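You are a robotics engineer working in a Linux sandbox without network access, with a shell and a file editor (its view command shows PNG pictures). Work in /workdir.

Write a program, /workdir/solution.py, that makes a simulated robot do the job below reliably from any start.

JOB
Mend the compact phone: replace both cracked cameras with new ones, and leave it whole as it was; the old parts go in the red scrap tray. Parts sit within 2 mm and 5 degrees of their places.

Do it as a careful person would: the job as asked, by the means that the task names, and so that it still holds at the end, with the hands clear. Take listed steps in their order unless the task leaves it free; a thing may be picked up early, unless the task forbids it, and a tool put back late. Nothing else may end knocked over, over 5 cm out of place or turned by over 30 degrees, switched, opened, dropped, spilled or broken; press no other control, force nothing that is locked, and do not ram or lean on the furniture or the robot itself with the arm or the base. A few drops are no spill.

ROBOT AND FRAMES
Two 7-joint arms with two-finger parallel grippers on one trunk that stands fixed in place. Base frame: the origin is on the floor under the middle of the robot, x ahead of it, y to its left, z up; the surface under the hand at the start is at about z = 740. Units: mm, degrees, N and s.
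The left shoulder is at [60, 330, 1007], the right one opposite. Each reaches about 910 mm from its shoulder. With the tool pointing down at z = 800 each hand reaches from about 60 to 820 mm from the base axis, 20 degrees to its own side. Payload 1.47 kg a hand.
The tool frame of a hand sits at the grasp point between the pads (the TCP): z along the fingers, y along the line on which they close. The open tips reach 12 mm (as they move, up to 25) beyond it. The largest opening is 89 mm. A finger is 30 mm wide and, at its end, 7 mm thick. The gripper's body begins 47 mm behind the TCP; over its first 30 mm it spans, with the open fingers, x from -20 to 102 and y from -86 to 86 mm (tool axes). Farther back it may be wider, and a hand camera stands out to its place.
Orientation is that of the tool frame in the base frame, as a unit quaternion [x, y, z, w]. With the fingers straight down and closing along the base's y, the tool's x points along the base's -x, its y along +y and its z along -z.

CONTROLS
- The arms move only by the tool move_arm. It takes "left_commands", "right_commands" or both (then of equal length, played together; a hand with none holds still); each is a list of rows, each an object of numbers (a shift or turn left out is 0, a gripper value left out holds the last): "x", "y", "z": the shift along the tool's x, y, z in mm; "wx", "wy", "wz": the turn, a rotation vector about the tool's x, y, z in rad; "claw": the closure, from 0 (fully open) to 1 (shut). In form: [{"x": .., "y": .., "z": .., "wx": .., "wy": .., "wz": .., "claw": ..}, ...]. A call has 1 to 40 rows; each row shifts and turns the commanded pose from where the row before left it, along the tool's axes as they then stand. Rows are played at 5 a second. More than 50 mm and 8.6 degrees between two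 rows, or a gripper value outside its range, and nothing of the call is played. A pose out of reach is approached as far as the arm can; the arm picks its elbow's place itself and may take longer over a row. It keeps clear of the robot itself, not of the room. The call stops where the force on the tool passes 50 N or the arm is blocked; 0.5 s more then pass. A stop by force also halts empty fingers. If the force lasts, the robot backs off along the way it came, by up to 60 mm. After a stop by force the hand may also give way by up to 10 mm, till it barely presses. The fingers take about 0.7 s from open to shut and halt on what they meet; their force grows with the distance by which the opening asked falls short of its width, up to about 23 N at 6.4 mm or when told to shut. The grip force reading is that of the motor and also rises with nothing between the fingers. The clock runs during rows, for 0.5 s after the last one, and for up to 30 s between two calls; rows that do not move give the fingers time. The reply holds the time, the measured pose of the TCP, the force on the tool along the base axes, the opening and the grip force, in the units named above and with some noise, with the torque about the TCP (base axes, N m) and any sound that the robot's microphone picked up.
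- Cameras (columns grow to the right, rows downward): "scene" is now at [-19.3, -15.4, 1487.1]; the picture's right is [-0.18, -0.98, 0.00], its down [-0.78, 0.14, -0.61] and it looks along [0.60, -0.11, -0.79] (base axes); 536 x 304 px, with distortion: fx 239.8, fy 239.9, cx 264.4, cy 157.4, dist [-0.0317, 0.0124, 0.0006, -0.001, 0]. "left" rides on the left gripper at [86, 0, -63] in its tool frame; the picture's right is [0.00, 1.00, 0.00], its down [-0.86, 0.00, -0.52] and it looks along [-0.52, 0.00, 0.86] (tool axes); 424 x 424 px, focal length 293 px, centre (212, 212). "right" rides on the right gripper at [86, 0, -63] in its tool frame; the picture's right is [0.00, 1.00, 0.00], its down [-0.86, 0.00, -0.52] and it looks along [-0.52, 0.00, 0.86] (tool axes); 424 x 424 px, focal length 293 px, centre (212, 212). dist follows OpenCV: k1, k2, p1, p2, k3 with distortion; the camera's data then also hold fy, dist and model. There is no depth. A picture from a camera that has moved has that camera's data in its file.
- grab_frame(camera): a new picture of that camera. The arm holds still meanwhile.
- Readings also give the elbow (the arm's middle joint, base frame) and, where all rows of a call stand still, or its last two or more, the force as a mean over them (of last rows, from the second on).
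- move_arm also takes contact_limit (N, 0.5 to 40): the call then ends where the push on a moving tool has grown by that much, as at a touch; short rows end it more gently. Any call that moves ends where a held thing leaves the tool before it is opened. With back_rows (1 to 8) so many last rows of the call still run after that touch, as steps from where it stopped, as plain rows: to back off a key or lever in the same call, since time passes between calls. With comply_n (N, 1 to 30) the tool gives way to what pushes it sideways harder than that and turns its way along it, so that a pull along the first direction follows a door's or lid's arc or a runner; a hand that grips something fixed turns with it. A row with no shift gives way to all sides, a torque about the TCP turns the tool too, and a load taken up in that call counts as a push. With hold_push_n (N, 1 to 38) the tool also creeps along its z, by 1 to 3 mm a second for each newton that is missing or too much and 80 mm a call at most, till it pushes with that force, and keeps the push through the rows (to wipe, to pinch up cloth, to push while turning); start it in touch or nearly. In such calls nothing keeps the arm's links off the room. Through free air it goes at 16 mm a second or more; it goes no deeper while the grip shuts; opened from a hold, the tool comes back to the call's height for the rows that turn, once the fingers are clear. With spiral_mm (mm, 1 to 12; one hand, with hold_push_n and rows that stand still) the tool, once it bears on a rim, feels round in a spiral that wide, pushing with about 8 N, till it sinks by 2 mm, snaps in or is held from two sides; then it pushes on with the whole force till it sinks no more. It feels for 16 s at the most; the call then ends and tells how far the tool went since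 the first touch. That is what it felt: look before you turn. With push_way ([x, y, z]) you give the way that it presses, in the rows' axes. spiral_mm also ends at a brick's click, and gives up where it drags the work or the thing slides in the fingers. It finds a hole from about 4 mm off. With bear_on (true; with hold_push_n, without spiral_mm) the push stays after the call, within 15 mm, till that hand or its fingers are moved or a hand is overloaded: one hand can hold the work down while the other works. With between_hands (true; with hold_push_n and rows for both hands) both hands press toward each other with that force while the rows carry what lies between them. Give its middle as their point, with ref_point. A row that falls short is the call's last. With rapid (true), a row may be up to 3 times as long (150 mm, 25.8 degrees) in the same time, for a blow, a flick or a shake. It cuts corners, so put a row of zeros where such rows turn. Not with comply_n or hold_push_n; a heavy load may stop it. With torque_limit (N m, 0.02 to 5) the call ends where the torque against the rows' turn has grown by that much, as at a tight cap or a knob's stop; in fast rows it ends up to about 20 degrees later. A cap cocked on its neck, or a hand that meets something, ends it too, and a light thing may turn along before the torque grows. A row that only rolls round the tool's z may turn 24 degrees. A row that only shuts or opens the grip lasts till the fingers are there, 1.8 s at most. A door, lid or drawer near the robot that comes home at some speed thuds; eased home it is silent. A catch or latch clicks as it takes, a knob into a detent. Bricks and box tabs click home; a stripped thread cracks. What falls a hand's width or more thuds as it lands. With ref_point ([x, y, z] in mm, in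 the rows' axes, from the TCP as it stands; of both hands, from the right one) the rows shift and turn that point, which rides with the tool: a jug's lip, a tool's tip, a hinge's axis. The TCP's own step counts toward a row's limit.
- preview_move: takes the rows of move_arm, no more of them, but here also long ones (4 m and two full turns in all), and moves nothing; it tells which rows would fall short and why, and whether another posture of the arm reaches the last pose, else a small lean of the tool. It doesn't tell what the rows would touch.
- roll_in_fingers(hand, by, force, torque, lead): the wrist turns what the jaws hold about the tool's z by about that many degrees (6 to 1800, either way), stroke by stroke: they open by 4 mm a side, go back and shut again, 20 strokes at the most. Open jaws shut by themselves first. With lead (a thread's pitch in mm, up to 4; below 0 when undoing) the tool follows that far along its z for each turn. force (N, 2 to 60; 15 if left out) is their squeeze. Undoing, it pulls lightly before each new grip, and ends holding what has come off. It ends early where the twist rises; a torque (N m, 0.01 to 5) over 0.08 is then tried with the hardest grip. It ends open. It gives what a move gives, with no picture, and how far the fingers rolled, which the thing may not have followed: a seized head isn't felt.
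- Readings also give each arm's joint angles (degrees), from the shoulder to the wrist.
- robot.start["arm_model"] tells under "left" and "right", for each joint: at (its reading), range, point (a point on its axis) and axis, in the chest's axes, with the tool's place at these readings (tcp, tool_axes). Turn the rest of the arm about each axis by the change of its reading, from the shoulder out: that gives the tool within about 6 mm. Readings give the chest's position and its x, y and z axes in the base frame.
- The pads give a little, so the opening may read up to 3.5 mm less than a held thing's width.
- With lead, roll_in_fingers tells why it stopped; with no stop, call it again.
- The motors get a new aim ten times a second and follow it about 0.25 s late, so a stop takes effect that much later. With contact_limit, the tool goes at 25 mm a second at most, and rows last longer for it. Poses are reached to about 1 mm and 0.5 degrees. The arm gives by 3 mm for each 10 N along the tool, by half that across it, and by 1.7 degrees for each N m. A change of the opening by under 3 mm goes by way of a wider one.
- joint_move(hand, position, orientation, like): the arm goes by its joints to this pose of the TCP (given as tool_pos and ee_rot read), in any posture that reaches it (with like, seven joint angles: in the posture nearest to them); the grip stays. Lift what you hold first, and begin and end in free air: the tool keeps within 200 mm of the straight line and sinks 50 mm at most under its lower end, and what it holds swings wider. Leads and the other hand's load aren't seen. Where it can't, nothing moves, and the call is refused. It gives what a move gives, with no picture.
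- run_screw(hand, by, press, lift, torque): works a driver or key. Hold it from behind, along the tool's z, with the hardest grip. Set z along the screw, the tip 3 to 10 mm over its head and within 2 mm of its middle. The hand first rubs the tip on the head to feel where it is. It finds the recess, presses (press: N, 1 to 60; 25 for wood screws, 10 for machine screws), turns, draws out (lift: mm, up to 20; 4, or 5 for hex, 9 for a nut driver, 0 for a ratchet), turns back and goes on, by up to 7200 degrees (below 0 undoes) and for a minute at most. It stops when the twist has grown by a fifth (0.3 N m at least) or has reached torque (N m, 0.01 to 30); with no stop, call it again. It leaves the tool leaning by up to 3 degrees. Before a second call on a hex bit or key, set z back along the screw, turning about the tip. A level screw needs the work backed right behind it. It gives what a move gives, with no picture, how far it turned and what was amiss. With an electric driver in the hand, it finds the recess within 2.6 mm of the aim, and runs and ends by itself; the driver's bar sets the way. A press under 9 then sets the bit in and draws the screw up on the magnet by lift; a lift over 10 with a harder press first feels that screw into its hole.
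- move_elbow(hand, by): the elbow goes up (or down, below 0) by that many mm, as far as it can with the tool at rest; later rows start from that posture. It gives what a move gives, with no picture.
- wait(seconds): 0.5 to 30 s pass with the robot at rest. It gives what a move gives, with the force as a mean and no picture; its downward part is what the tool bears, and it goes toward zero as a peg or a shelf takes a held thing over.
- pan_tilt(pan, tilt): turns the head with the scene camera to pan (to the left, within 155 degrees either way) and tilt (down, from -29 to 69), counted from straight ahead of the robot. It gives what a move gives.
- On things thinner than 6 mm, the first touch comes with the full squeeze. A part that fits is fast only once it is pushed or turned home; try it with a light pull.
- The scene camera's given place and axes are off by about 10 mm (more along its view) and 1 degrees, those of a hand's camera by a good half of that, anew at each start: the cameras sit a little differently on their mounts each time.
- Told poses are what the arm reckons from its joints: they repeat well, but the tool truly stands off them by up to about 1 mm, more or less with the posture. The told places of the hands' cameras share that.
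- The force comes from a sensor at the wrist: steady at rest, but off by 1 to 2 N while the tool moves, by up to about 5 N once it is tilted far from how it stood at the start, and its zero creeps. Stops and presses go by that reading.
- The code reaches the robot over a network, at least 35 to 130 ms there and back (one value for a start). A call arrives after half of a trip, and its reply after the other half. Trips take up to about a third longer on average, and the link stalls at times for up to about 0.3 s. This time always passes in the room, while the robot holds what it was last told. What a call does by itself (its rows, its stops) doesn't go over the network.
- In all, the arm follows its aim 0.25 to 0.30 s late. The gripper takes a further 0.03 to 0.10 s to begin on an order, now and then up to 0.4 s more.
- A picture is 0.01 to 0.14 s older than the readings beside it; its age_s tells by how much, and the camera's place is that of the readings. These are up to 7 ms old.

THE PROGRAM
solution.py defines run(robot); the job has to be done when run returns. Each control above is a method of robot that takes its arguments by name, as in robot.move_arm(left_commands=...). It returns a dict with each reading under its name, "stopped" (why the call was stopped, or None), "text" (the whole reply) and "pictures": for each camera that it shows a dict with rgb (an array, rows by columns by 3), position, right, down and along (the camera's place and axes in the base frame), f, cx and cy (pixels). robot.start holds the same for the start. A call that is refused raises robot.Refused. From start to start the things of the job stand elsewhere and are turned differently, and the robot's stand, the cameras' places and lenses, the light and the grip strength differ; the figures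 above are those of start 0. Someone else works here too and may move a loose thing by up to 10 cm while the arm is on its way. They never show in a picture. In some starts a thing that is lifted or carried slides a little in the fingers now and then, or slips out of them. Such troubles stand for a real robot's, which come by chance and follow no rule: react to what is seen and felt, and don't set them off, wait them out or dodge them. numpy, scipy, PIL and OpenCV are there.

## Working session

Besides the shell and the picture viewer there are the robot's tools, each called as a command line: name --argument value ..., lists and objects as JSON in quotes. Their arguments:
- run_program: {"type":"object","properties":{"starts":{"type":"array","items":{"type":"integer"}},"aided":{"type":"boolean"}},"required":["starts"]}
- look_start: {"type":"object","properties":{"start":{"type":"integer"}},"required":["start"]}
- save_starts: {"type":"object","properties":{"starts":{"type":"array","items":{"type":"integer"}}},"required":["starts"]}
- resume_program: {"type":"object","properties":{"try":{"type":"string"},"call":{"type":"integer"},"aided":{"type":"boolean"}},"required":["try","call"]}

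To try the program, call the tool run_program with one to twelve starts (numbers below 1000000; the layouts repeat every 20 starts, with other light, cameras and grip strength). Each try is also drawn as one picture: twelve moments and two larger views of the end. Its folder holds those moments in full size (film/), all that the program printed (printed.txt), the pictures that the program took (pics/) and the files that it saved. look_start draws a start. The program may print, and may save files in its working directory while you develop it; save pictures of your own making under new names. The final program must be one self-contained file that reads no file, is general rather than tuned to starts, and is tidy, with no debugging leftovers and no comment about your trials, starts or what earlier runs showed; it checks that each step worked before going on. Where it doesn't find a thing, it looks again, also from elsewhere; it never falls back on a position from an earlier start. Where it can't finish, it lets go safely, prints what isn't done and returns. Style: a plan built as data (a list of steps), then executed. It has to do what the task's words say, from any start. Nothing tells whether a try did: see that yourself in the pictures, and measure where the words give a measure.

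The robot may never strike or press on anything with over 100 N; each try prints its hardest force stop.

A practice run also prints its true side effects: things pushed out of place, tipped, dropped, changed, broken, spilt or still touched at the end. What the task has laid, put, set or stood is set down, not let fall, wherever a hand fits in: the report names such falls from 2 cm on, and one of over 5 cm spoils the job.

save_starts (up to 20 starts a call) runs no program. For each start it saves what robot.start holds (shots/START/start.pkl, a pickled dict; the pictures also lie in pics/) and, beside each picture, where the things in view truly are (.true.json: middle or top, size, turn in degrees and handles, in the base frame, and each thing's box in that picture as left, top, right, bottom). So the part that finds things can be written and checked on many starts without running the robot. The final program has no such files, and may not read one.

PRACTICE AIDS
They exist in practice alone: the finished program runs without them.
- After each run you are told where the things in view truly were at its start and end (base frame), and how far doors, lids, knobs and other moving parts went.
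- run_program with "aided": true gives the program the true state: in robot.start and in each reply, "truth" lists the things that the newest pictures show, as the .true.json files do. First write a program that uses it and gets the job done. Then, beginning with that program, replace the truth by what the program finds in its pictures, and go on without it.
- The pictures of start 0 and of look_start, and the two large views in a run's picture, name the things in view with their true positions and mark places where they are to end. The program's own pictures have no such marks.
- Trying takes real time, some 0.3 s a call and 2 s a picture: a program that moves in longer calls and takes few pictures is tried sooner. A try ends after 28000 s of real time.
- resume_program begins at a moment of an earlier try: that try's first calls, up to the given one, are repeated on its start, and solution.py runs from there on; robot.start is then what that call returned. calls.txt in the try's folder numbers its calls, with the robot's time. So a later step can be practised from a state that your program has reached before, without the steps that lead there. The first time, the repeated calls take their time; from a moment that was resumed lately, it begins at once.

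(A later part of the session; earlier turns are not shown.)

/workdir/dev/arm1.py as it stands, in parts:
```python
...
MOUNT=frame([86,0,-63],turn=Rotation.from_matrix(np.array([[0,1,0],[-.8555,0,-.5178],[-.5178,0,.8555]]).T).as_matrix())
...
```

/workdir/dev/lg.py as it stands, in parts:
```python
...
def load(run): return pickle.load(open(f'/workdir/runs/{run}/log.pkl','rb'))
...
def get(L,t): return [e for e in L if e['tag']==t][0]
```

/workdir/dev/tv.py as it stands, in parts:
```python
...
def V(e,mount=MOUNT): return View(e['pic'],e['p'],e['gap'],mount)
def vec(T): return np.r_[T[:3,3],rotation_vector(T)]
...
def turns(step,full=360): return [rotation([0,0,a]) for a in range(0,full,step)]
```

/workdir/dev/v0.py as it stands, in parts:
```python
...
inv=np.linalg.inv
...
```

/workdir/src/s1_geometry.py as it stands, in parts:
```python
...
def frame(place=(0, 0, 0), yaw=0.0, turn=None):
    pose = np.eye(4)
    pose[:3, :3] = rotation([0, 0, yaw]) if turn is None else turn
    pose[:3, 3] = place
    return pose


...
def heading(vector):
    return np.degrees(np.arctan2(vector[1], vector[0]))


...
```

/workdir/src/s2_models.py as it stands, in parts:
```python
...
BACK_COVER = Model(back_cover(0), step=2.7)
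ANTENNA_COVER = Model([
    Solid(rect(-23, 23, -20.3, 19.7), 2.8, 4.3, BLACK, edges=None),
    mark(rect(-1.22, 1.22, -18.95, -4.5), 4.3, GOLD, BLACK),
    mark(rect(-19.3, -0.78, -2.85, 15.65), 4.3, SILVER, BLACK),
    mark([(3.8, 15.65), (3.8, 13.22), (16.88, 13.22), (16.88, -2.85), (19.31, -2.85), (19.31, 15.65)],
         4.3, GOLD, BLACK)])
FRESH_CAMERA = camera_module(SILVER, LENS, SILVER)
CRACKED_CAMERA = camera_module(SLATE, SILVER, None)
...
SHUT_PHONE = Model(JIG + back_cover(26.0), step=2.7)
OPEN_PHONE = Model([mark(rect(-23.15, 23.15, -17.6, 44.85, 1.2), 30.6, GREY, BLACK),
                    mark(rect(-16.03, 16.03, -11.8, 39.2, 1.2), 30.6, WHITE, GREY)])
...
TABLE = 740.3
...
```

```bash
cd /workdir; cat dev/a1.py | head -120; cat dev/v0.py | head -60; ls runs/012_start2 runs/012_start2/pics | head -30; cat runs/012_start2/printed.txt | head -120
```

```text
LOG=[]
PARTS=('fresh camera','cracked camera','back cover','antenna cover','spares board','red scrap tray','grey battery')
KNOWN={}
def snap(h,tag,cam=None):
    cam=cam or h.side
    r=h.r.grab_frame(camera=cam); h.lastpic=r
    p,R=h.pose()
    tr=[o for o in r.get('truth',[]) if o['name'] in PARTS]
    LOG.append(dict(tag=tag,cam=cam,pic=r['pictures'][cam],p=p,R=R,gap=h.last[h.side+'_finger_gap'],truth=tr,t=h.last['clock'],q=h.last[h.side+'_joint angles']))
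    for n in PARTS:
        L=[o for o in tr if o['name']==n]
        if L:
            s=[(o['centre'],o['yaw'],o['tilt']) for o in L]
            new=[x for x in s if x not in KNOWN.get(n+'#',[])]
            if new: print('      *',tag,n,new)
            KNOWN[n+'#']=KNOWN.get(n+'#',[])+new
            KNOWN[n]=L
    return tr
def reach(p,R):
    v=np.array(p)-247*R[:,2]-[60,-330,1007]
    a=v@R[:,2]
    return np.hypot(a,np.linalg.norm(v-a*R[:,2])-76)
def sync(h): h.cp=h.pose()[0]
def settle(h,p,R,**kw):
    h.go(p,R,hold=1,**kw)
    for i in range(2):
        e=np.array(p)-h.pose()[0]
        if np.abs(e).max()<0.6: break
        h.by(e,hold=1,tag='trim')
def lean(p,R):
    p=np.array(p,float); u=p[:2]-[60,-330]; u/=np.linalg.norm(u)
    for t in range(0,56,3):
        RR=Rot.from_rotvec(np.radians(t)*np.array([u[1],-u[0],0])).as_matrix()@R
        if reach(p,RR)<640: break
    return RR
def view(h,p,R,tag,**kw):
    h.go(p,lean(p,R),hold=1,tag=tag,**kw); snap(h,tag)
def lift(h,tag,dz=22):
    h.claw(1); h.play([{}]); snap(h,tag+'_gripped'); home=h.pose()[0]
    h.by([0,0,6],step=1.5,tag='pull'); h.by([0,0,dz-6],step=8,hold=1); snap(h,tag+'_lifted')
    return home
def setdown(h,p,R,gap,tag):
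    h.go([p[0],p[1],h.cp[2]],R,step=25,hold=1); snap(h,tag+'_carried')
    h.go([p[0],p[1],p[2]+6],R,step=15)
    h.by([0,0,-15],step=1.5,contact_limit=2.5); snap(h,tag+'_down')
    h.gap(gap); h.by([0,0,25],hold=1); sync(h); snap(h,tag+'_left')
def insert(h,home,R,F,gap,tag):
    h.go([home[0],home[1],h.cp[2]],R,step=25,hold=1); snap(h,tag+'_carried')
    settle(h,home+[0,0,10],R); snap(h,tag+'_over')
    h.go(home-[0,0,2],R,step=0.8,contact_limit=2,tag='touch dz')
    print('      dz',h.pose()[0]-home)
    h.play([{}]*6,'push',hold_push_n=F)
    print('      dz',h.pose()[0]-home)
    h.by([0,0,F*0.45],tag='ease'); snap(h,tag+'_in')
    h.gap(gap); h.by([0,0,20],hold=1); sync(h); snap(h,tag+'_after')
def run(robot):
    try: job(robot)
    finally: pickle.dump(LOG,open('log.pkl','wb'))
def job(robot):
    h=H(robot,'right'); l=H(robot,'left')
    l.go([330,430,1050],DOWN)
    R=Rz(-90)@DOWN
    h.go([380,-380,1020],Rz(-45)@DOWN)
    snap(h,'scene','scene')
    P=np.array(KNOWN['back cover'][0]['centre']); P[2]=0
    print(robot.preview_move(right_commands=[dict(x=-600,y=400)])['text'])
    view(h,P+[-120,-60,960],Rz(-45)@DOWN,'survey1')
    view(h,P+[-110,-20,930],R,'survey2')
    view(h,P+[-20,-40,850],Rz(-45)@DOWN,'cal1')
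    view(h,P+[-20,-40,850],Rz(-135)@DOWN,'cal2')
    view(h,P+[-20,-40,850],R,'cal3')
    view(h,P+[-110,0,850],R,'fing89')
    h.gap(50); snap(h,'fing50'); h.gap(14); snap(h,'fing14')
    G=P+[0,-16,0]
    h.claw(1); h.go(G+[0,0,806],R,hold=1); snap(h,'closed'); h.by([0,0,-15],step=0.7,contact_limit=2,tag='top')
    h.by([0,0,15]); h.gap(72); sync(h)
    settle(h,G+[0,0,812],R); snap(h,'back_hover')
    settle(h,G+[0,0,768+tip(60)],R,step=10); snap(h,'back_at')
    hb=lift(h,'back')
    setdown(h,P+[-115,60,763],R,72,'back')
    A=P+[0,-41,0]
    h.go(A+[0,0,830],R,claw=1-54/89); settle(h,A+[0,0,810],R); snap(h,'ant_hover')
    settle(h,A+[0,0,768.6+tip(46)],R,step=10); snap(h,'ant_at')
    ha=lift(h,'ant')
    setdown(h,P+[-185,50,765],R,58,'ant')
    hc=[]
    for k,dx in enumerate((-13,13)):
        C=P+[dx,-51.5,0]
        h.go(C+[0,0,830],R,claw=1-19/89); settle(h,C+[0,0,810],R); snap(h,'old%d_hover'%k)
        h.go(C+[0,0,798],R); h.by([0,0,-10],step=0.7,contact_limit=2,tag='rib'); snap(h,'old%d_at'%k)
        hc.append(h.pose()[0])
        lift(h,'old%d'%k)
        T=np.array(KNOWN['red scrap tray'][0]['centre']); T[2]=0
        q=T+[-28+k*30,-12-k*14,772]
        RT=lean(q,Rz(-120)@DOWN)
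        q=q-np.array([RT[0,2],RT[1,2],0])*25
        h.go(q+[0,0,40],RT,step=25,hold=1); snap(h,'old%d_carried'%k)
        h.by([0,0,-28],step=10); h.by([0,0,-30],step=1.5,contact_limit=2.5); snap(h,'old%d_down'%k)
        h.gap(22); h.by([0,0,50],hold=1); sync(h); snap(h,'old%d_left'%k)
    h.go(P+[-20,-60,850],R,claw=0); snap(h,'empty')
    for k,dx in enumerate((-13,13)):
        snap(h,'scene%d'%k,'scene')
        F=[o for o in KNOWN['fresh camera'] if o['centre'][2]<763][0]
        view(h,[F['centre'][0],F['centre'][1]+20,870],R,'new%d_wide'%k,claw=0)
        F=[o for o in KNOWN['fresh camera'] if o['centre'][2]<763][0]
        c=np.array(F['centre'])+Rz(F['yaw'])@[4.5,0,0]; c[2]=0; R2=Rz(F['yaw'])@DOWN
        h.go(c+[0,0,812],R2,claw=1-28/89,hold=1); snap(h,'new%d_hover'%k)
        settle(h,c+[0,0,752.7+tip(13)],R2,step=10); snap(h,'new%d_at'%k)
        lift(h,'new%d'%k,36)
        C=P+[dx,-51.5,hc[k][2]]
        insert(h,C,R,3,19,'new%d'%k)
        h.claw(1); h.go(C+[0,0,10],R); h.by([0,0,-12],step=0.7,contact_limit=3,tag='press'); h.play([{}]*4,'push',hold_push_n=6)
        h.by([0,0,20]); sync(h); h.gap(30); snap(h,'new%d_pressed'%k)
    for n,name,home,w,gap,z,dy,F in (('ant','antenna cover',ha,46,54,741.5,0,5),('back','back cover',hb,60,72,742,16,12)):
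        snap(h,'scene'+n,'scene')
        o=KNOWN[name][0]
        view(h,[o['centre'][0],o['centre'][1],870],R,n+'2_wide',claw=0)
        o=KNOWN[name][0]
        c=np.array(o['centre'])+Rz(o['yaw'])@[dy,0,0]; c[2]=0; R2=Rz(o['yaw'])@DOWN
        h.go(c+[0,0,790],R2,claw=1-(w+14)/89,hold=1); snap(h,n+'2_hover')
import numpy as np, cv2
from scipy.spatial.transform import Rotation

def frame(place=(0,0,0), yaw=0.0, turn=None):
    T=np.eye(4); T[:3,3]=place
    T[:3,:3]=Rotation.from_euler('z',yaw,degrees=True).as_matrix() if turn is None else turn
    return T
def nudged(T,x):
    """shift (mm) and turn (degrees) about its own origin, along the outer axes"""
    return frame(T[:3,3]+x[:3],turn=Rotation.from_rotvec(x[3:6],degrees=True).as_matrix()@T[:3,:3])
def apply(T,X): return np.asarray(X,float)@T[:3,:3].T+T[:3,3]
inv=np.linalg.inv
def yaw_of(T): return np.degrees(np.arctan2(T[1,0]-T[0,1],T[0,0]+T[1,1]))
def tilt_of(T): return np.degrees(np.arccos(np.clip(T[2,2],-1,1)))

def rect(x0,x1,y0,y1,r=0.0,n=4):
    if not r: return np.array([(x0,y0),(x1,y0),(x1,y1),(x0,y1)],float)
    a=np.linspace(0,np.pi/2,n)
    return np.vstack([np.c_[x+r*np.cos(a+k*np.pi/2),y+r*np.sin(a+k*np.pi/2)]
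        for k,(x,y) in enumerate([(x1-r,y1-r),(x0+r,y1-r),(x0+r,y0+r),(x1-r,y0+r)])])
def disc(x,y,r,n=16):
    a=(np.arange(n)+.5)*2*np.pi/n
    return np.c_[x+r*1.013*np.cos(a),y+r*1.013*np.sin(a)]

class Solid:
    def __init__(s,outline,z0,z1,colour,on=None,edges='outline',side=None,T=None):
        s.colour,s.on,s.edges=np.array(colour,float),on,edges
        s.side=np.array(colour if side is None else side,float)*(0.7 if side is None else 1)
        s.flat=z0==z1
        n=len(outline); T=np.eye(4) if T is None else T
        s.lo,s.hi=(apply(T,np.c_[outline,np.full(n,z)]) for z in (z0,z1))
        d=np.roll(outline,-1,0)-outline
        s.walls=(np.c_[d[:,1],-d[:,0],np.zeros(n)]/np.linalg.norm(d,axis=1)[:,None])@T[:3,:3].T
        s.up=T[:3,2]
        s.normals=np.vstack([s.walls,s.up,-s.up])
        s.offsets=np.r_[(s.walls*s.lo).sum(1),s.up@s.hi[0],-s.up@s.lo[0]]
    def hides(s,X,eye):
        """which points lie behind or inside this solid"""
        a=X@s.normals.T-s.offsets+0.05; b=(eye-X)@s.normals.T
        t=-a/np.where(np.abs(b)<1e-9,1e-9,b)
        return np.maximum(np.where(b<0,t,0).max(1),0.002)<np.minimum(np.where(b>=0,t,1).min(1),1)

class Model:
    def __init__(s,solids,step=2.5,merged=False):
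        s.solids=solids; s.merged=merged; rows=[]
        for k,o in enumerate(solids):
            if not o.edges: continue
            n=len(o.lo); pol=np.zeros(3) if o.on is None else (o.colour-o.on)/np.linalg.norm(o.colour-o.on)
            for i in range(n):
                j=(i+1)%n
                lines=[(o.hi[i],o.hi[j],o.up,-o.up if o.flat else o.walls[i],o.edges=='all')]
                if not o.flat and o.edges!='top': lines+=[(o.lo[i],o.lo[j],-o.up,o.walls[i],False),(o.lo[j],o.hi[j],o.walls[i],o.walls[j],False)]
                for a,b,n1,n2,crease in lines:
                    L=np.linalg.norm(b-a); m=max(1,int(L/step+0.37))
                    if L<1.0: continue
                    out=o.walls[i] if o.flat else n1+n2
                    for t in (np.arange(m)+.5)/m: rows.append(np.r_[a+t*(b-a),(b-a)/L,n1,n2,out,pol,crease,o.flat,k])
        r=np.array(rows)
        s.X,s.along,s.n1,s.n2,s.out,s.pol=(r[:,3*i:3*i+3] for i in range(6))
        s.crease,s.flat,s.owner=r[:,18]>0,r[:,19]>0,r[:,20].astype(int)
runs/012_start2:
calls.txt
film
film.png
log.pkl
pics
printed.txt
solution.py

runs/012_start2/pics:
000_left.json
000_left.png
000_right.json
000_right.png
000_scene.json
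000_scene.png
003_scene.json
003_scene.png
006_right.json
006_right.png
009_right.json
009_right.png
011_right.json
011_right.png
014_right.json
014_right.png
016_right.json
016_right.png
018_right.json
018_right.png
l go t=2.2 [ 329.8  430.9 1050.3] [-0.23  0.    0.  ] F [0.0, 0.0, 0.3] T [0.0, 0.01, 0.01] gap 88.8 0.0  
r go t=4.3 [ 379.6 -379.8 1019.8] [ -0.3    0.12 -45.03] F [0.4, 0.3, -0.2] T [-0.04, 0.07, 0.0] gap 88.8 0.1  
      * scene fresh camera [([522.0, -247.0, 755.0], -80.0, 0), ([572.0, -238.0, 755.0], -80.0, 0)]
      * scene back cover [([680.0, -50.0, 771.0], -90.0, 0)]
      * scene spares board [([548.0, -247.0, 745.0], -80.0, 0)]
right hand would fall short: row 1 (row 1: the arm is stretched; short by 375.0 mm and 0.0 degrees; no clear posture reaches the last pose from here)
r survey1 t=7.3 [ 560.3 -108.7  960.2] [  0.     0.   -45.03] F [0.3, 0.3, 0.1] T [-0.04, 0.04, -0.01] gap 88.8 0.1  
      * survey1 cracked camera [([667.0, -97.0, 771.0], -90.0, 0), ([693.0, -97.0, 771.0], -90.0, 0)]
      * survey1 red scrap tray [([730.0, 185.0, 750.0], -90.0, 0)]
r survey2 t=9.7 [570.6 -68.8 930.2] [ -0.08  -0.08 -90.16] F [0.0, 0.4, 0.3] T [-0.05, -0.01, 0.0] gap 88.8 0.1  
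r cal1 t=12.1 [660.7 -89.1 849.4] [ -0.19   0.17 -45.03] F [0.0, -0.1, -0.3] T [0.02, 0.01, 0.0] gap 88.8 0.1  
r cal2 t=15.7 [659.8 -88.8 849.7] [  -0.21    0.09 -134.97] F [0.3, 0.2, 0.2] T [-0.02, 0.05, 0.01] gap 88.8 0.1  
r cal3 t=18.1 [660.5 -89.6 850.2] [ -0.08   0.24 -89.92] F [0.3, 0.0, 0.5] T [0.01, 0.05, 0.0] gap 88.8 0.0  
r fing89 t=19.8 [570.  -49.3 850.4] [  0.     0.16 -90.  ] F [0.0, 0.1, -0.3] T [-0.01, 0.01, 0.0] gap 88.8 0.1  
r gap50.0 t=21.1 [570.3 -49.6 850.4] [ -0.08   0.08 -90.  ] F [0.0, 0.3, 0.1] T [-0.03, 0.0, 0.0] gap 49.9 0.0  
r gap14.0 t=22.6 [570.3 -49.5 850.4] [ -0.08   0.08 -90.  ] F [0.0, 0.2, 0.3] T [-0.02, -0.01, -0.01] gap 14.1 0.0  
r claw t=23.8 [570.3 -49.5 850.4] [ -0.08   0.08 -90.  ] F [0.0, 0.1, 0.2] T [-0.01, -0.01, 0.0] gap 0.0 22.6  
r go t=25.4 [679.7 -65.7 805.9] [ -0.08   0.08 -90.  ] F [-0.1, 0.3, 0.2] T [-0.05, -0.01, 0.0] gap 0.0 22.3  
r top t=28.8 [680.2 -65.3 798.2] [ -0.08   0.08 -90.  ] F [-0.2, 0.4, 0.9] T [-0.02, -0.02, 0.0] gap 0.0 22.1 stopped in row 13 
r go t=29.7 [679.6 -64.7 812.4] [ -0.08   0.08 -90.  ] F [-0.2, 0.2, -0.3] T [-0.03, -0.02, -0.01] gap 0.0 23.0  
r gap72.0 t=31.1 [680.6 -65.3 813.3] [  0.     0.16 -90.  ] F [-0.3, -0.1, 0.2] T [0.01, -0.03, 0.0] gap 72.0 0.1  
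r go t=32.2 [679.6 -65.7 811.8] [  0.     0.16 -90.  ] F [-0.1, 0.1, 0.3] T [-0.02, -0.02, 0.0] gap 72.0 0.1  
r go t=33.8 [679.7 -66.2 788.7] [ -0.08   0.08 -90.  ] F [0.2, -0.2, 0.1] T [0.01, 0.03, 0.0] gap 72.0 0.0  
r claw t=35.7 [679.9 -66.1 789. ] [  0.     0.16 -90.  ] F [0.2, -0.1, 0.3] T [-0.01, 0.0, 0.0] gap 60.0 27.9  
r  t=36.5 [679.9 -66.1 789. ] [  0.     0.16 -90.  ] F [0.2, -0.3, 0.2] T [0.03, 0.01, 0.0] gap 60.0 27.9  
r pull t=38.1 [679.7 -66.1 794.7] [  0.     0.16 -90.  ] F [0.0, 0.2, 0.0] T [-0.04, 0.0, 0.0] gap 60.0 27.2  ['heard: pop']
r go t=39.4 [679.9 -66.5 811.8] [  0.08   0.08 -90.  ] F [0.0, 0.2, 0.1] T [-0.03, -0.01, 0.0] gap 60.0 28.1  
      * back_lifted back cover [([680.0, -50.0, 793.0], -90.0, 0)]
r go t=41.6 [564.2  10.6 811.1] [  0.     0.16 -90.  ] F [-0.3, 0.0, 0.2] T [-0.01, -0.04, 0.0] gap 60.0 28.0  
      * back_carried back cover [([564.0, 26.0, 793.0], -90.0, 0)]
      * back_carried antenna cover [([680.0, -91.0, 770.0], -90.0, 0)]
      * back_carried grey battery [([680.0, -42.0, 769.0], -90.0, 0)]
r go t=43.0 [564.8   9.8 769.4] [  0.     0.16 -90.  ] F [0.0, 0.0, 0.4] T [-0.01, -0.02, -0.01] gap 60.0 27.7  
r go t=45.0 [564.3  10.6 763. ] [  0.     0.32 -90.  ] F [-0.1, 0.1, 0.8] T [0.05, 0.0, -0.01] gap 60.0 27.7 stopped in row 7  
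      * back_down back cover [([565.0, 27.0, 745.0], -90.0, 0)]
r gap72.0 t=46.2 [564.2  10.3 762.7] [  0.     0.32 -89.84] F [0.3, 0.1, 0.3] T [-0.03, 0.06, 0.0] gap 72.0 0.1  
r go t=47.3 [564.1  10.2 787.8] [  0.     0.32 -89.84] F [0.0, 0.0, 0.4] T [-0.01, 0.0, -0.01] gap 72.0 0.0  
r go t=49.7 [680.8 -90.  830.6] [  0.     0.   -89.84] F [-0.2, 0.2, 0.1] T [-0.03, -0.03, -0.01] gap 54.4 0.1  
r go t=51.5 [680.3 -91.  810.6] [ -0.16   0.   -89.84] F [0.0, 0.3, 0.2] T [-0.04, 0.0, -0.01] gap 54.1 0.1  
r trim t=52.6 [680.1 -90.9 809.8] [ -0.16   0.   -89.84] F [0.1, 0.0, 0.4] T [0.01, 0.02, 0.0] gap 54.1 0.0  
r go t=54.0 [680.3 -91.4 792. ] [ -0.16   0.   -89.84] F [0.3, 0.1, 0.3] T [-0.01, 0.04, 0.01] gap 54.1 0.1  
r claw t=55.7 [679.7 -91.  792.4] [ -0.16   0.   -89.6 ] F [-2.7, 0.1, 1.6] T [-0.06, 0.22, 0.12] gap 46.1 27.4  
r  t=56.5 [679.6 -90.9 792.4] [ -0.08  -0.08 -89.6 ] F [-2.8, -0.5, 1.4] T [-0.01, 0.18, 0.14] gap 46.1 27.3  
r pull t=58.1 [680.9 -91.  798.8] [ -0.08   0.08 -89.92] F [0.2, 0.0, 0.1] T [0.0, 0.02, -0.01] gap 46.1 27.7  ['heard: pop']
r go t=59.4 [680.8 -90.7 814.6] [ -0.16   0.   -89.92] F [-0.1, 0.1, 0.3] T [-0.02, -0.02, 0.02] gap 46.1 27.8  
      * ant_lifted antenna cover [([681.0, -91.0, 792.0], -90.0, 0)]
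r go t=62.2 [495.3  -0.7 814.9] [ -0.08   0.08 -89.92] F [0.2, -0.1, 0.5] T [0.02, 0.03, 0.0] gap 46.1 27.7  
      * ant_carried antenna cover [([495.0, -1.0, 792.0], -90.0, 0)]
r go t=63.6 [495.5  -0.3 771.1] [ -0.08   0.08 -90.  ] F [0.0, 0.3, 0.4] T [-0.04, -0.01, -0.01] gap 46.1 27.2  
r go t=65.5 [495.5  -0.4 765.3] [ -0.16   0.   -89.92] F [0.2, -0.1, 0.3] T [0.0, 0.03, 0.0] gap 46.1 27.6 stopped in row 7  
      * ant_down antenna cover [([496.0, 0.0, 743.0], -90.0, 0)]
r gap58.0 t=66.7 [495.5  -0.5 765.3] [ -0.08   0.08 -89.92] F [0.3, 0.1, 0.5] T [-0.01, 0.03, 0.0] gap 58.4 0.0  
r go t=67.8 [494.6  -0.5 790.3] [ -0.08   0.08 -89.92] F [0.1, 0.0, 0.5] T [0.0, 0.01, -0.01] gap 58.4 0.0  
      * ant_left antenna cover [([495.0, 0.0, 742.0], -91.0, 0)]
r go t=69.8 [ 667.3 -100.4  828.9] [ -0.24   0.08 -89.92] F [-0.2, 0.3, 0.3] T [-0.03, -0.03, 0.0] gap 19.2 0.0  
r go t=70.8 [ 667.2 -101.1  809.7] [ -0.08   0.08 -89.92] F [-0.1, 0.1, 0.3] T [-0.02, -0.01, -0.02] gap 19.2 0.0  
r go t=71.8 [ 668.  -101.   798.4] [ -0.08   0.08 -89.92] F [0.0, 0.1, 0.8] T [-0.03, -0.01, 0.0] gap 19.2 0.0  
r rib t=74.2 [ 667.5 -101.2  793.8] [ -0.16   0.   -89.92] F [0.0, 0.1, 0.9] T [-0.02, 0.01, -0.01] gap 19.2 0.1 stopped in row 9  
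r claw t=75.4 [ 666.9 -101.3  793.9] [ -0.16   0.   -89.92] F [-2.5, -0.5, 1.0] T [0.03, 0.06, 0.01] gap 13.1 27.9  
r  t=76.3 [ 666.9 -101.2  794. ] [ -0.16   0.   -89.92] F [-2.8, -0.6, 1.2] T [0.01, 0.04, 0.03] gap 13.1 27.9  
r pull t=77.9 [ 667.9 -100.9  799.4] [ -0.08   0.08 -89.92] F [-0.1, 0.1, 0.3] T [-0.02, -0.02, 0.0] gap 13.1 27.6  ['heard: pop']
r go t=79.2 [ 667.4 -101.5  816.2] [ -0.08   0.08 -89.92] F [-0.1, 0.3, -0.1] T [-0.05, -0.01, -0.01] gap 0.0 20.2  
      * old0_lifted cracked camera [([666.0, -98.0, 772.0], -77.0, 0)]
r go t=80.1 [ 667.9 -102.   815.9] [ -0.08   0.08 -90.16] F [-0.3, -0.3, 0.9] T [0.03, -0.04, -0.02] gap 0.0 20.8 stopped in row 1  
r go t=81.5 [ 664.5 -108.9  799.8] [  0.41   0.57 -89.84] F [-1.8, 3.1, 12.2] T [0.13, 0.05, 0.0] gap 0.0 21.8  ['heard: snap']
r go t=82.7 [ 664.9 -109.4  800.5] [  0.08   0.24 -89.68] F [-0.2, 0.3, 2.3] T [-0.02, -0.03, -0.01] gap 0.0 21.9 stopped in row 3  ['heard: pop']
r gap22.0 t=83.9 [ 664.6 -109.4  799. ] [  0.     0.16 -89.84] F [-0.2, 0.1, 0.2] T [0.01, -0.04, -0.01] gap 22.1 0.1  
r go t=85.2 [673.5 -88.3 843.8] [  0.08   0.24 -89.84] F [-0.2, 0.0, 0.1] T [0.01, -0.04, 0.0] gap 22.1 0.0  
      * old0_left cracked camera [([666.0, -97.0, 772.0], -83.0, 0)]
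r go t=87.2 [684.3 -93.1 834.5] [-10.81 -10.4  -72.78] F [-0.5, -0.1, 0.4] T [0.03, -0.07, 0.02] gap 18.9 0.1  ['right hand out of reach, approached as far as the arm can: row 4 (row 4: the arm is stretched; short by 4.0 mm']
r go t=88.9 [ 692.9 -101.4  810.9] [ -0.24   0.08 -89.92] F [-0.1, 0.0, 0.3] T [0.01, -0.02, -0.01] gap 18.9 0.0  
r trim t=89.9 [ 692.9 -101.6  809.3] [ -0.32   0.   -89.84] F [0.1, 0.0, 0.2] T [0.01, 0.0, -0.02] gap 18.9 0.1  
r trim t=91.0 [ 692.9 -101.3  810.7] [ -0.16   0.   -89.84] F [-0.1, 0.0, 0.1] T [0.0, -0.02, -0.01] gap 18.9 0.1  
r go t=92.1 [ 691.5 -100.6  797.5] [ -0.08  -0.08 -89.84] F [-0.5, -0.2, -0.3] T [0.03, -0.06, -0.01] gap 18.9 0.0  
r rib t=94.8 [ 692.9 -101.4  793.7] [ -0.    -0.16 -89.84] F [-0.1, 0.1, 0.8] T [0.0, -0.02, -0.01] gap 18.9 0.0 stopped in row 10 
r claw t=96.0 [ 692.8 -101.4  793.8] [  0.     0.   -89.84] F [-0.3, 0.0, 0.4] T [0.0, 0.0, 0.01] gap 13.1 28.0  
r  t=96.9 [ 692.8 -101.4  793.8] [ -0.    -0.16 -89.84] F [-0.6, -0.1, 0.8] T [-0.01, -0.03, 0.03] gap 13.1 27.7  
r pull t=98.5 [ 692.9 -100.4  799.9] [  0.08  -0.08 -89.84] F [-0.4, -0.1, 0.1] T [0.01, -0.08, 0.0] gap 13.1 27.9  ['heard: pop']
r go t=99.7 [ 692.7 -101.3  815.4] [ -0.    -0.16 -89.84] F [0.0, -0.3, 0.2] T [0.04, -0.01, -0.01] gap 13.1 27.9  
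      * old1_lifted cracked camera [([693.0, -97.0, 792.0], -90.0, 0)]
r go t=102.9 [719.7 151.8 811.6] [  15.11   29.73 -115.62] F [-0.2, -0.6, -0.2] T [0.09, -0.03, -0.01] gap 10.9 28.2  
      * old1_carried cracked camera [([733.0, 162.0, 793.0], -115.0, 30)]
r go t=104.3 [720.  151.6 784.2] [  15.11   29.73 -115.62] F [-0.5, -0.2, -0.2] T [0.03, -0.07, -0.06] gap 10.9 27.8  
r go t=106.9 [720.5 151.9 774.7] [  15.11   29.73 -115.62] F [0.0, -0.4, 0.7] T [0.01, -0.04, -0.06] gap 10.9 27.4 stopped in row 10 
      * old1_down cracked camera [([734.0, 162.0, 756.0], -115.0, 30)]
      * old1_down red scrap tray [([731.0, 185.0, 750.0], -90.0, 0)]
r gap22.0 t=108.1 [720.9 152.3 776.2] [  15.11   29.73 -115.62] F [0.5, 0.2, 2.6] T [0.05, -0.04, -0.05] gap 21.1 0.1  
r go t=109.4 [720.  151.2 824.5] [  15.11   29.73 -115.62] F [-0.2, -0.5, -0.4] T [0.08, -0.06, -0.04] gap 21.6 0.2  
      * old1_left cracked camera [([734.0, 165.0, 748.0], -119.0, 0)]
      * old1_left red scrap tray [([728.0, 187.0, 750.0], -92.0, 0)]
r go t=111.6 [ 661.  -110.   849.6] [ -0.08   0.08 -89.92] F [-0.1, 0.0, 0.0] T [0.01, -0.01, -0.01] gap 88.8 0.1  
r new0_wide t=113.5 [ 573.3 -217.9  869.9] [ -0.08   0.08 -90.  ] F [-0.2, 0.0, 0.0] T [0.0, -0.03, -0.01] gap 88.8 0.1  
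r go t=115.1 [ 524.1 -251.6  812.2] [  0.16  -0.01 -80.02] F [-0.1, 0.2, 0.6] T [-0.02, -0.02, -0.01] gap 27.5 0.1  
r go t=116.9 [ 524.6 -252.2  778.5] [  0.     0.   -80.02] F [-0.4, -0.3, 0.2] T [0.05, -0.06, -0.01] gap 27.5 0.0  
r trim t=118.0 [ 522.4 -251.2  778.4] [  0.16  -0.01 -80.02] F [-0.1, 0.0, 0.3] T [0.0, -0.02, 0.0] gap 27.5 0.0  
r claw t=119.4 [ 522.4 -251.2  778.4] [  0.09   0.07 -79.77] F [-0.2, 0.0, 0.1] T [0.0, -0.04, -0.01] gap 13.1 27.6  
r  t=120.2 [ 522.4 -251.2  778.4] [  0.09   0.07 -79.77] F [0.2, 0.1, 0.5] T [-0.01, 0.03, -0.02] gap 13.1 27.6  
      * new0_gripped fresh camera [([522.0, -247.0, 756.0], -80.0, 1)]
r pull t=121.8 [ 522.7 -251.2  783.7] [  0.09   0.07 -79.77] F [-0.5, -0.1, 0.3] T [0.02, -0.07, -0.01] gap 13.1 28.3  
r go t=123.4 [ 522.2 -251.4  808. ] [  0.09   0.07 -79.77] F [-0.3, -0.3, 0.2] T [0.03, -0.06, 0.0] gap 0.0 22.6 stopped in row 5  
      * new0_lifted fresh camera [([533.0, -263.0, 755.0], -152.0, 90)]
r go t=126.2 [ 666.4 -101.3  807.3] [ -0.08  -0.08 -89.92] F [-0.3, -0.3, 0.2] T [0.04, -0.07, -0.01] gap 0.0 23.0  
r go t=127.4 [ 666.1 -101.1  803.1] [ -0.08  -0.08 -89.92] F [-0.1, 0.2, 0.6] T [-0.04, -0.02, -0.02] gap 0.0 22.8  
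r trim t=128.4 [ 667.3 -101.3  804.3] [ -0.08  -0.08 -89.92] F [0.0, 0.1, 0.6] T [-0.02, -0.01, -0.01] gap 0.0 22.8  
r touch dz t=130.8 [ 666.5 -100.9  799.5] [ -0.08  -0.08 -89.76] F [-0.3, -0.4, 0.2] T [0.05, -0.05, -0.01] gap 0.0 23.0 stopped in row 8  
      dz [-0.5  0.6  5.7]
r push t=132.7 [ 667.  -100.8  799.2] [ -0.08  -0.08 -89.84] F [-1.8, -0.5, 3.8] T [-0.01, -0.02, -0.03] gap 0.0 21.9  ['heard: snap']
      dz [0.  0.7 5.4]
r ease t=133.5 [ 667.  -100.8  799.4] [ -0.08  -0.08 -89.84] F [-0.7, -0.2, 0.9] T [0.02, -0.08, 0.0] gap 0.0 22.3  
r gap19.0 t=134.7 [ 666.  -100.8  799.3] [ -0.08  -0.08 -89.84] F [-0.4, -0.2, 0.4] T [0.03, -0.05, 0.0] gap 18.9 0.0  
r go t=135.8 [ 666.5 -101.5  819.1] [  0.08  -0.08 -89.84] F [-0.1, -0.2, 0.4] T [0.03, -0.02, 0.0] gap 18.9 0.1  
r claw t=137.0 [ 666.5 -101.6  819.2] [  0.08  -0.08 -89.84] F [-0.4, -0.1, 0.4] T [0.01, -0.06, 0.0] gap 0.0 22.5  
r go t=137.8 [ 667.4 -101.2  804.8] [  0.08  -0.08 -89.84] F [-0.2, -0.1, 0.5] T [0.02, -0.04, -0.01] gap 0.0 22.8  
r press t=140.5 [ 667.1 -101.3  799.4] [  0.     0.   -89.84] F [-0.2, -0.1, 1.0] T [0.0, -0.05, -0.01] gap 0.0 21.5 stopped in row 10 
r push t=142.0 [ 667.3 -101.3  799.2] [ -0.    -0.16 -89.84] F [-3.3, -1.1, 6.5] T [0.01, 0.03, -0.02] gap 0.0 21.8  
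r go t=142.9 [ 666.8 -101.5  815.5] [ -0.08  -0.08 -89.84] F [-0.1, -0.2, 0.0] T [0.03, -0.02, -0.01] gap 0.0 22.4  
r gap30.0 t=143.9 [ 667.1 -101.4  816. ] [ -0.    -0.16 -89.84] F [-0.2, -0.2, 0.4] T [0.02, -0.04, -0.01] gap 30.1 0.1  
r new1_wide t=146.2 [ 533.2 -242.8  869.8] [  0.24  -0.08 -89.84] F [-0.3, -0.1, 0.3] T [0.01, -0.06, 0.0] gap 88.8 0.0  
r go t=149.1 [ 530.  -265.8  812.7] [   0.08   -0.14 -151.62] F [-0.1, 0.1, 0.2] T [-0.02, -0.02, 0.0] gap 28.5 0.1  
r go t=150.8 [ 529.7 -265.9  778.1] [   0.08   -0.14 -151.62] F [-0.3, -0.2, 0.3] T [0.03, -0.05, 0.0] gap 28.5 0.1  
```

View /workdir/start0/pics/000_scene.png

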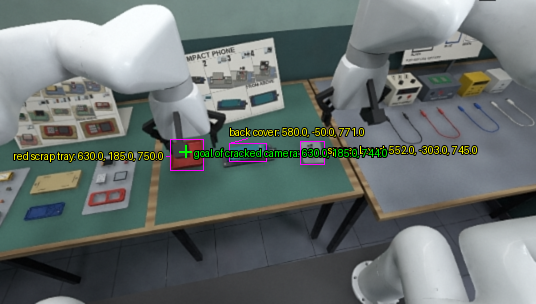

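```bash
cd /workdir/dev; python3 -c "
from lg import *
L=load('014_start12'); print([e['tag'] for e in L])
"; python3 lg.py 014_start12 4 closed0 closed1 backmat0 ant0 old0 oldheld0 oldmat0 empty0 fresh0 freshat freshover fitted0
```

```text
['first', 'fing89', 'fing72', 'fing54', 'fing28', 'fing14', 'fing0', 'closed0', 'closed1', 'closed2', 'closed3', 'closed4', 'backmat0', 'backmat1', 'backmat2', 'backmat3', 'backmat4', 'ant0', 'ant1', 'ant2', 'ant3', 'ant4', 'old0', 'old1', 'old2', 'old3', 'old4', 'oldheld0', 'oldheld1', 'oldmat0', 'oldmat1', 'oldmat2', 'oldmat3', 'oldmat4', 'empty0', 'empty1', 'empty2', 'empty3', 'empty4', 'wide', 'fresh0', 'fresh1', 'fresh2', 'fresh3', 'fresh4', 'freshat', 'freshgrip', 'freshup', 'freshover', 'freshin', 'fitted0', 'fitted1', 'fitted2', 'fitted3', 'fitted4']
```

View /tmp/s.png

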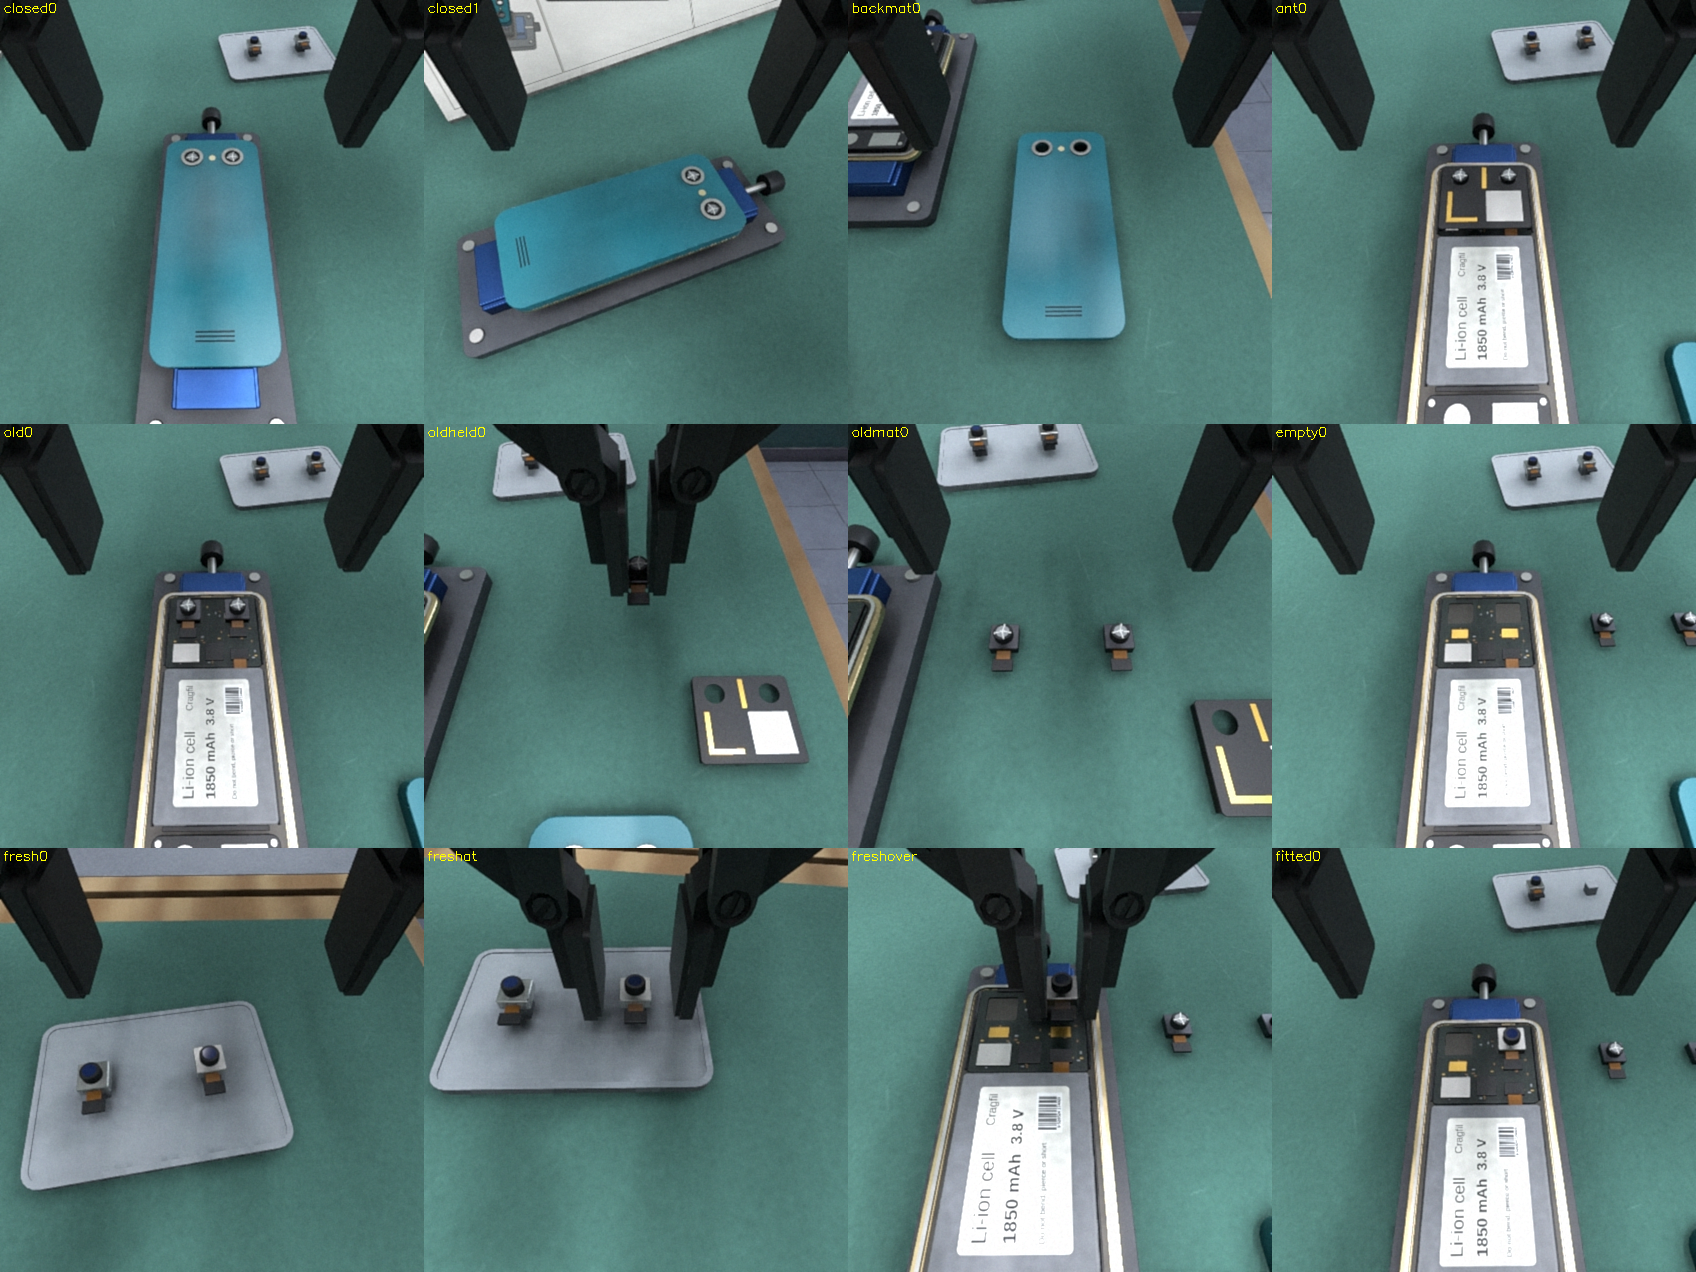

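```bash
cd /workdir/dev; cat > t2.py <<'EOF'
from tv import *
PS={'014_start12':(580,-100),'014_start14':(580,-150),'014_start15':(630,-150)}
FLAT=[3,3,.3,.05,.05,5]
for run,P in PS.items():
    L=load(run); P=np.array([*P,TABLE])
    t=time.time()
    m,q=calibrate_fingers([V(get(L,'closed0'))]); print(run,'fing',vec(inv(MOUNT)@m),q,'%.1fs'%(time.time()-t))
    v=V(get(L,'closed0'),m); t=time.time()
    r=match(v,SHUT_PHONE,turns(10),P,40,TABLE); print([(round(s,2),round(heading(T[:,0]))) for s,T in r[:4]],'%.1fs'%(time.time()-t))
    ph,q=fit([v],SHUT_PHONE,r[0][1],[5,5,1,.1,.1,5]); print(vec(ph),q)
    for tags in (['closed0','closed1','closed2'],['closed0','closed1','closed2','closed3'],['closed0','closed2'],['closed0','closed3','closed2']):
        t=time.time(); vs=[V(get(L,k),m) for k in tags]
        m2,p2,q=calibrate(vs,m,ph); print(len(tags),vec(inv(MOUNT)@m2),vec(p2)-np.r_[P,0,0,0],'%.2f'%q,'%.1fs'%(time.time()-t))
    m=m2; ph=p2
    for tag,mod,seat in (('closed4',BACK_COVER,(0,0,26)),('ant0',ANTENNA_COVER,(0,-41,27.1)),('ant0',OPEN_PHONE,(0,0,0)),('old0',OPEN_PHONE,(0,0,0)),('old0',CRACKED_CAMERA,(13,-52.72,25.7)),('old0',CRACKED_CAMERA,(-13,-52.72,25.7)),('empty0',CRACKED_CAMERA,(-13,-52.72,25.7)),('fitted0',CRACKED_CAMERA,(-13,-52.72,25.7)),('fitted0',FRESH_CAMERA,(-13,-52.72,25.7)),('fitted0',FRESH_CAMERA,(13,-52.72,25.7)),('old0',FRESH_CAMERA,(13,-52.72,25.7)),('old0',ANTENNA_COVER,(0,-41,27.1)),('old0',BACK_COVER,(0,0,26)),('freshover',OPEN_PHONE,(0,0,0))):
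        v=V(get(L,tag),m); G=ph@frame(seat); T,q=fit([v],mod,G,FLAT)
        nm=[k for k,x in globals().items() if x is mod and k.isupper()][0]
        r=match(v,mod,[G[:3,:3]],G[:3,3],3,G[2,3]) if mod is not OPEN_PHONE else [(0,0)]
        print('  ',tag,nm,vec(inv(G)@T),'q %.2f'%q,'ncc %.2f'%r[0][0])
EOF
python3 t2.py
```

```text
014_start12 fing [ 1.11  0.97 -4.17  0.11 -0.01  0.57] 0.9223059633990663 0.8s
[(0.36, 0), (0.33, 180), (0.29, -170), (0.27, 10)] 0.3s
[580.2  -99.46 739.72  -0.03   0.     0.06] 0.9732688302309419
3 [ 1.    0.92 -4.13  0.09  0.05  0.59] [ 0.29  0.48 -0.51 -0.03  0.    0.07] 0.87 0.1s
4 [ 1.04  1.02 -4.17  0.14  0.03  0.59] [ 0.28  0.56 -0.47 -0.02  0.    0.09] 0.87 0.2s
2 [ 1.13  0.97 -4.14  0.12 -0.    0.6 ] [ 0.3   0.57 -0.53 -0.03  0.    0.05] 0.87 0.1s
3 [ 1.16  1.07 -4.18  0.17 -0.02  0.6 ] [ 0.33  0.63 -0.48 -0.02 -0.    0.06] 0.87 0.1s
   closed4 BACK_COVER [-0.06 -0.42 -0.05  0.    0.   -0.05] q 0.98 ncc 0.46
   ant0 ANTENNA_COVER [ 0.09 -0.1   0.23 -0.    0.    0.12] q 0.97 ncc 0.66
   ant0 OPEN_PHONE [ 0.03 -0.09  0.27 -0.01 -0.   -0.05] q 0.94 ncc 0.00
   old0 OPEN_PHONE [-0.31 -0.24  0.04 -0.   -0.   -0.03] q 0.94 ncc 0.00
   old0 CRACKED_CAMERA [-0.14 -0.27 -0.01 -0.   -0.    0.79] q 0.71 ncc 0.35
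   old0 CRACKED_CAMERA [-0.44 -0.44 -0.01 -0.    0.   -0.62] q 0.69 ncc 0.35
   empty0 CRACKED_CAMERA [ 0.19 -0.23  0.01 -0.    0.    0.02] q 0.43 ncc 0.01
   fitted0 CRACKED_CAMERA [-0.18 -0.4   0.04 -0.    0.    0.26] q 0.75 ncc 0.07
   fitted0 FRESH_CAMERA [-0.18 -0.38  0.03 -0.    0.    0.27] q 0.72 ncc 0.45
   fitted0 FRESH_CAMERA [-0.18 -0.14  0.05 -0.   -0.    0.46] q 0.33 ncc -0.07
   old0 FRESH_CAMERA [-0.13 -0.34 -0.02 -0.   -0.    0.78] q 0.68 ncc -0.03
   old0 ANTENNA_COVER [ 0.7   0.21 -0.01 -0.   -0.    2.69] q 0.14 ncc 0.08
   old0 BACK_COVER [ 1.52 -2.14  0.08  0.01  0.    0.07] q 0.55 ncc 0.03
   freshover OPEN_PHONE [ 0.41 -0.05  0.2   0.   -0.    0.02] q 0.91 ncc 0.00
014_start14 fing [-1.76  3.14 10.19 -0.08  0.15  0.14] 0.9226650000820767 0.7s
[(0.56, 0), (0.51, 180), (0.44, -10), (0.42, -170)] 0.2s
[ 579.91 -150.54  740.17    0.      0.01   -0.14] 0.9692140775840516
3 [-2.13  3.19 10.2  -0.05  0.33  0.1 ] [ 0.19 -0.42 -0.09  0.01  0.01 -0.02] 0.84 0.1s
4 [-2.13  3.23 10.19 -0.03  0.33  0.1 ] [ 0.19 -0.38 -0.1   0.01  0.01 -0.01] 0.84 0.2s
2 [-2.25  3.11 10.23 -0.11  0.37  0.08] [ 0.07 -0.51 -0.07  0.    0.01  0.02] 0.84 0.1s
3 [-2.24  3.21 10.2  -0.04  0.37  0.08] [ 0.14 -0.41 -0.1   0.01  0.01  0.03] 0.84 0.1s
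   closed4 BACK_COVER [ 0.13  0.01 -0.18  0.    0.   -0.02] q 0.97 ncc 0.65
   ant0 ANTENNA_COVER [ 0.05  0.04  0.11 -0.    0.   -0.02] q 0.98 ncc 0.62
   ant0 OPEN_PHONE [0.03 0.07 0.05 0.   0.   0.01] q 0.96 ncc 0.00
   old0 OPEN_PHONE [-0.08  0.2  -0.11  0.   -0.   -0.04] q 0.96 ncc 0.00
   old0 CRACKED_CAMERA [-0.06  0.24 -0.01 -0.    0.   -0.08] q 0.71 ncc 0.36
   old0 CRACKED_CAMERA [-0.11  0.22 -0.05 -0.   -0.    0.21] q 0.75 ncc 0.33
   empty0 CRACKED_CAMERA [ 0.35 -0.12 -0.   -0.    0.   -0.83] q 0.44 ncc -0.02
   fitted0 CRACKED_CAMERA [-0.06  0.03  0.06 -0.    0.   -0.04] q 0.84 ncc 0.08
   fitted0 FRESH_CAMERA [-0.06  0.03  0.05 -0.    0.   -0.05] q 0.80 ncc 0.38
   fitted0 FRESH_CAMERA [-0.4   0.03  0.04 -0.   -0.    0.32] q 0.32 ncc -0.09
   old0 FRESH_CAMERA [-0.04  0.24  0.01 -0.    0.   -0.05] q 0.71 ncc -0.08
   old0 ANTENNA_COVER [-0.51 -0.36 -0.    0.   -0.   -3.04] q 0.16 ncc -0.05
   old0 BACK_COVER [ 1.49 -2.89 -1.18  0.01  0.   -0.04] q 0.38 ncc 0.17
   freshover OPEN_PHONE [ 0.12  0.2   0.38  0.    0.   -0.03] q 0.94 ncc 0.00
014_start15 fing [ 1.78  0.92 -7.48 -0.16 -0.31 -0.85] 0.9414842754005461 1.0s
[(0.43, 0), (0.4, 180), (0.33, -10), (0.32, 170)] 0.2s
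[ 630.   -150.25  739.53    0.06    0.01   -0.16] 0.9594135983432328
3 [ 1.46  0.55 -7.34 -0.37 -0.18 -0.9 ] [ 0.07 -0.43 -0.55  0.05  0.01 -0.04] 0.92 0.2s
4 [ 1.49  0.54 -7.35 -0.37 -0.19 -0.89] [ 0.1  -0.37 -0.56  0.05  0.01 -0.04] 0.92 0.3s
2 [ 1.57  0.62 -7.37 -0.33 -0.23 -0.89] [ 0.06 -0.34 -0.62  0.06  0.01 -0.08] 0.93 0.1s
3 [ 1.61  0.59 -7.36 -0.34 -0.25 -0.89] [ 0.13 -0.29 -0.63  0.05  0.01 -0.08] 0.93 0.1s
   closed4 BACK_COVER [-0.19 -0.29  0.01 -0.01 -0.   -0.01] q 0.96 ncc 0.44
   ant0 ANTENNA_COVER [-0.16  0.04  0.04 -0.   -0.   -0.16] q 0.98 ncc 0.57
   ant0 OPEN_PHONE [-0.16  0.02 -0.16 -0.   -0.   -0.02] q 0.92 ncc 0.00
   old0 OPEN_PHONE [ 0.02  0.15 -0.05  0.   -0.    0.04] q 0.94 ncc 0.00
   old0 CRACKED_CAMERA [ 0.16 -0.05 -0.03 -0.    0.    0.33] q 0.67 ncc 0.27
   old0 CRACKED_CAMERA [-0.2   0.04 -0.02 -0.    0.   -0.46] q 0.73 ncc 0.27
   empty0 CRACKED_CAMERA [ 0.02 -0.42 -0.01  0.    0.   -0.74] q 0.42 ncc -0.01
   fitted0 CRACKED_CAMERA [-0.3  -0.35  0.04 -0.   -0.   -0.78] q 0.79 ncc 0.06
   fitted0 FRESH_CAMERA [-0.3  -0.32  0.02 -0.   -0.   -0.77] q 0.75 ncc 0.31
   fitted0 FRESH_CAMERA [-0.3  -0.33  0.06 -0.    0.    0.73] q 0.38 ncc -0.07
   old0 FRESH_CAMERA [ 0.15 -0.07 -0.03 -0.    0.    0.28] q 0.67 ncc -0.08
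   old0 ANTENNA_COVER [ 0.33  1.26 -0.01  0.    0.   -0.24] q 0.16 ncc 0.01
   old0 BACK_COVER [-1.65 -3.16 -0.09 -0.   -0.   -0.01] q 0.56 ncc 0.04
   freshover OPEN_PHONE [ 0.1  -0.14  0.13  0.01 -0.   -0.01] q 0.91 ncc 0.00
```

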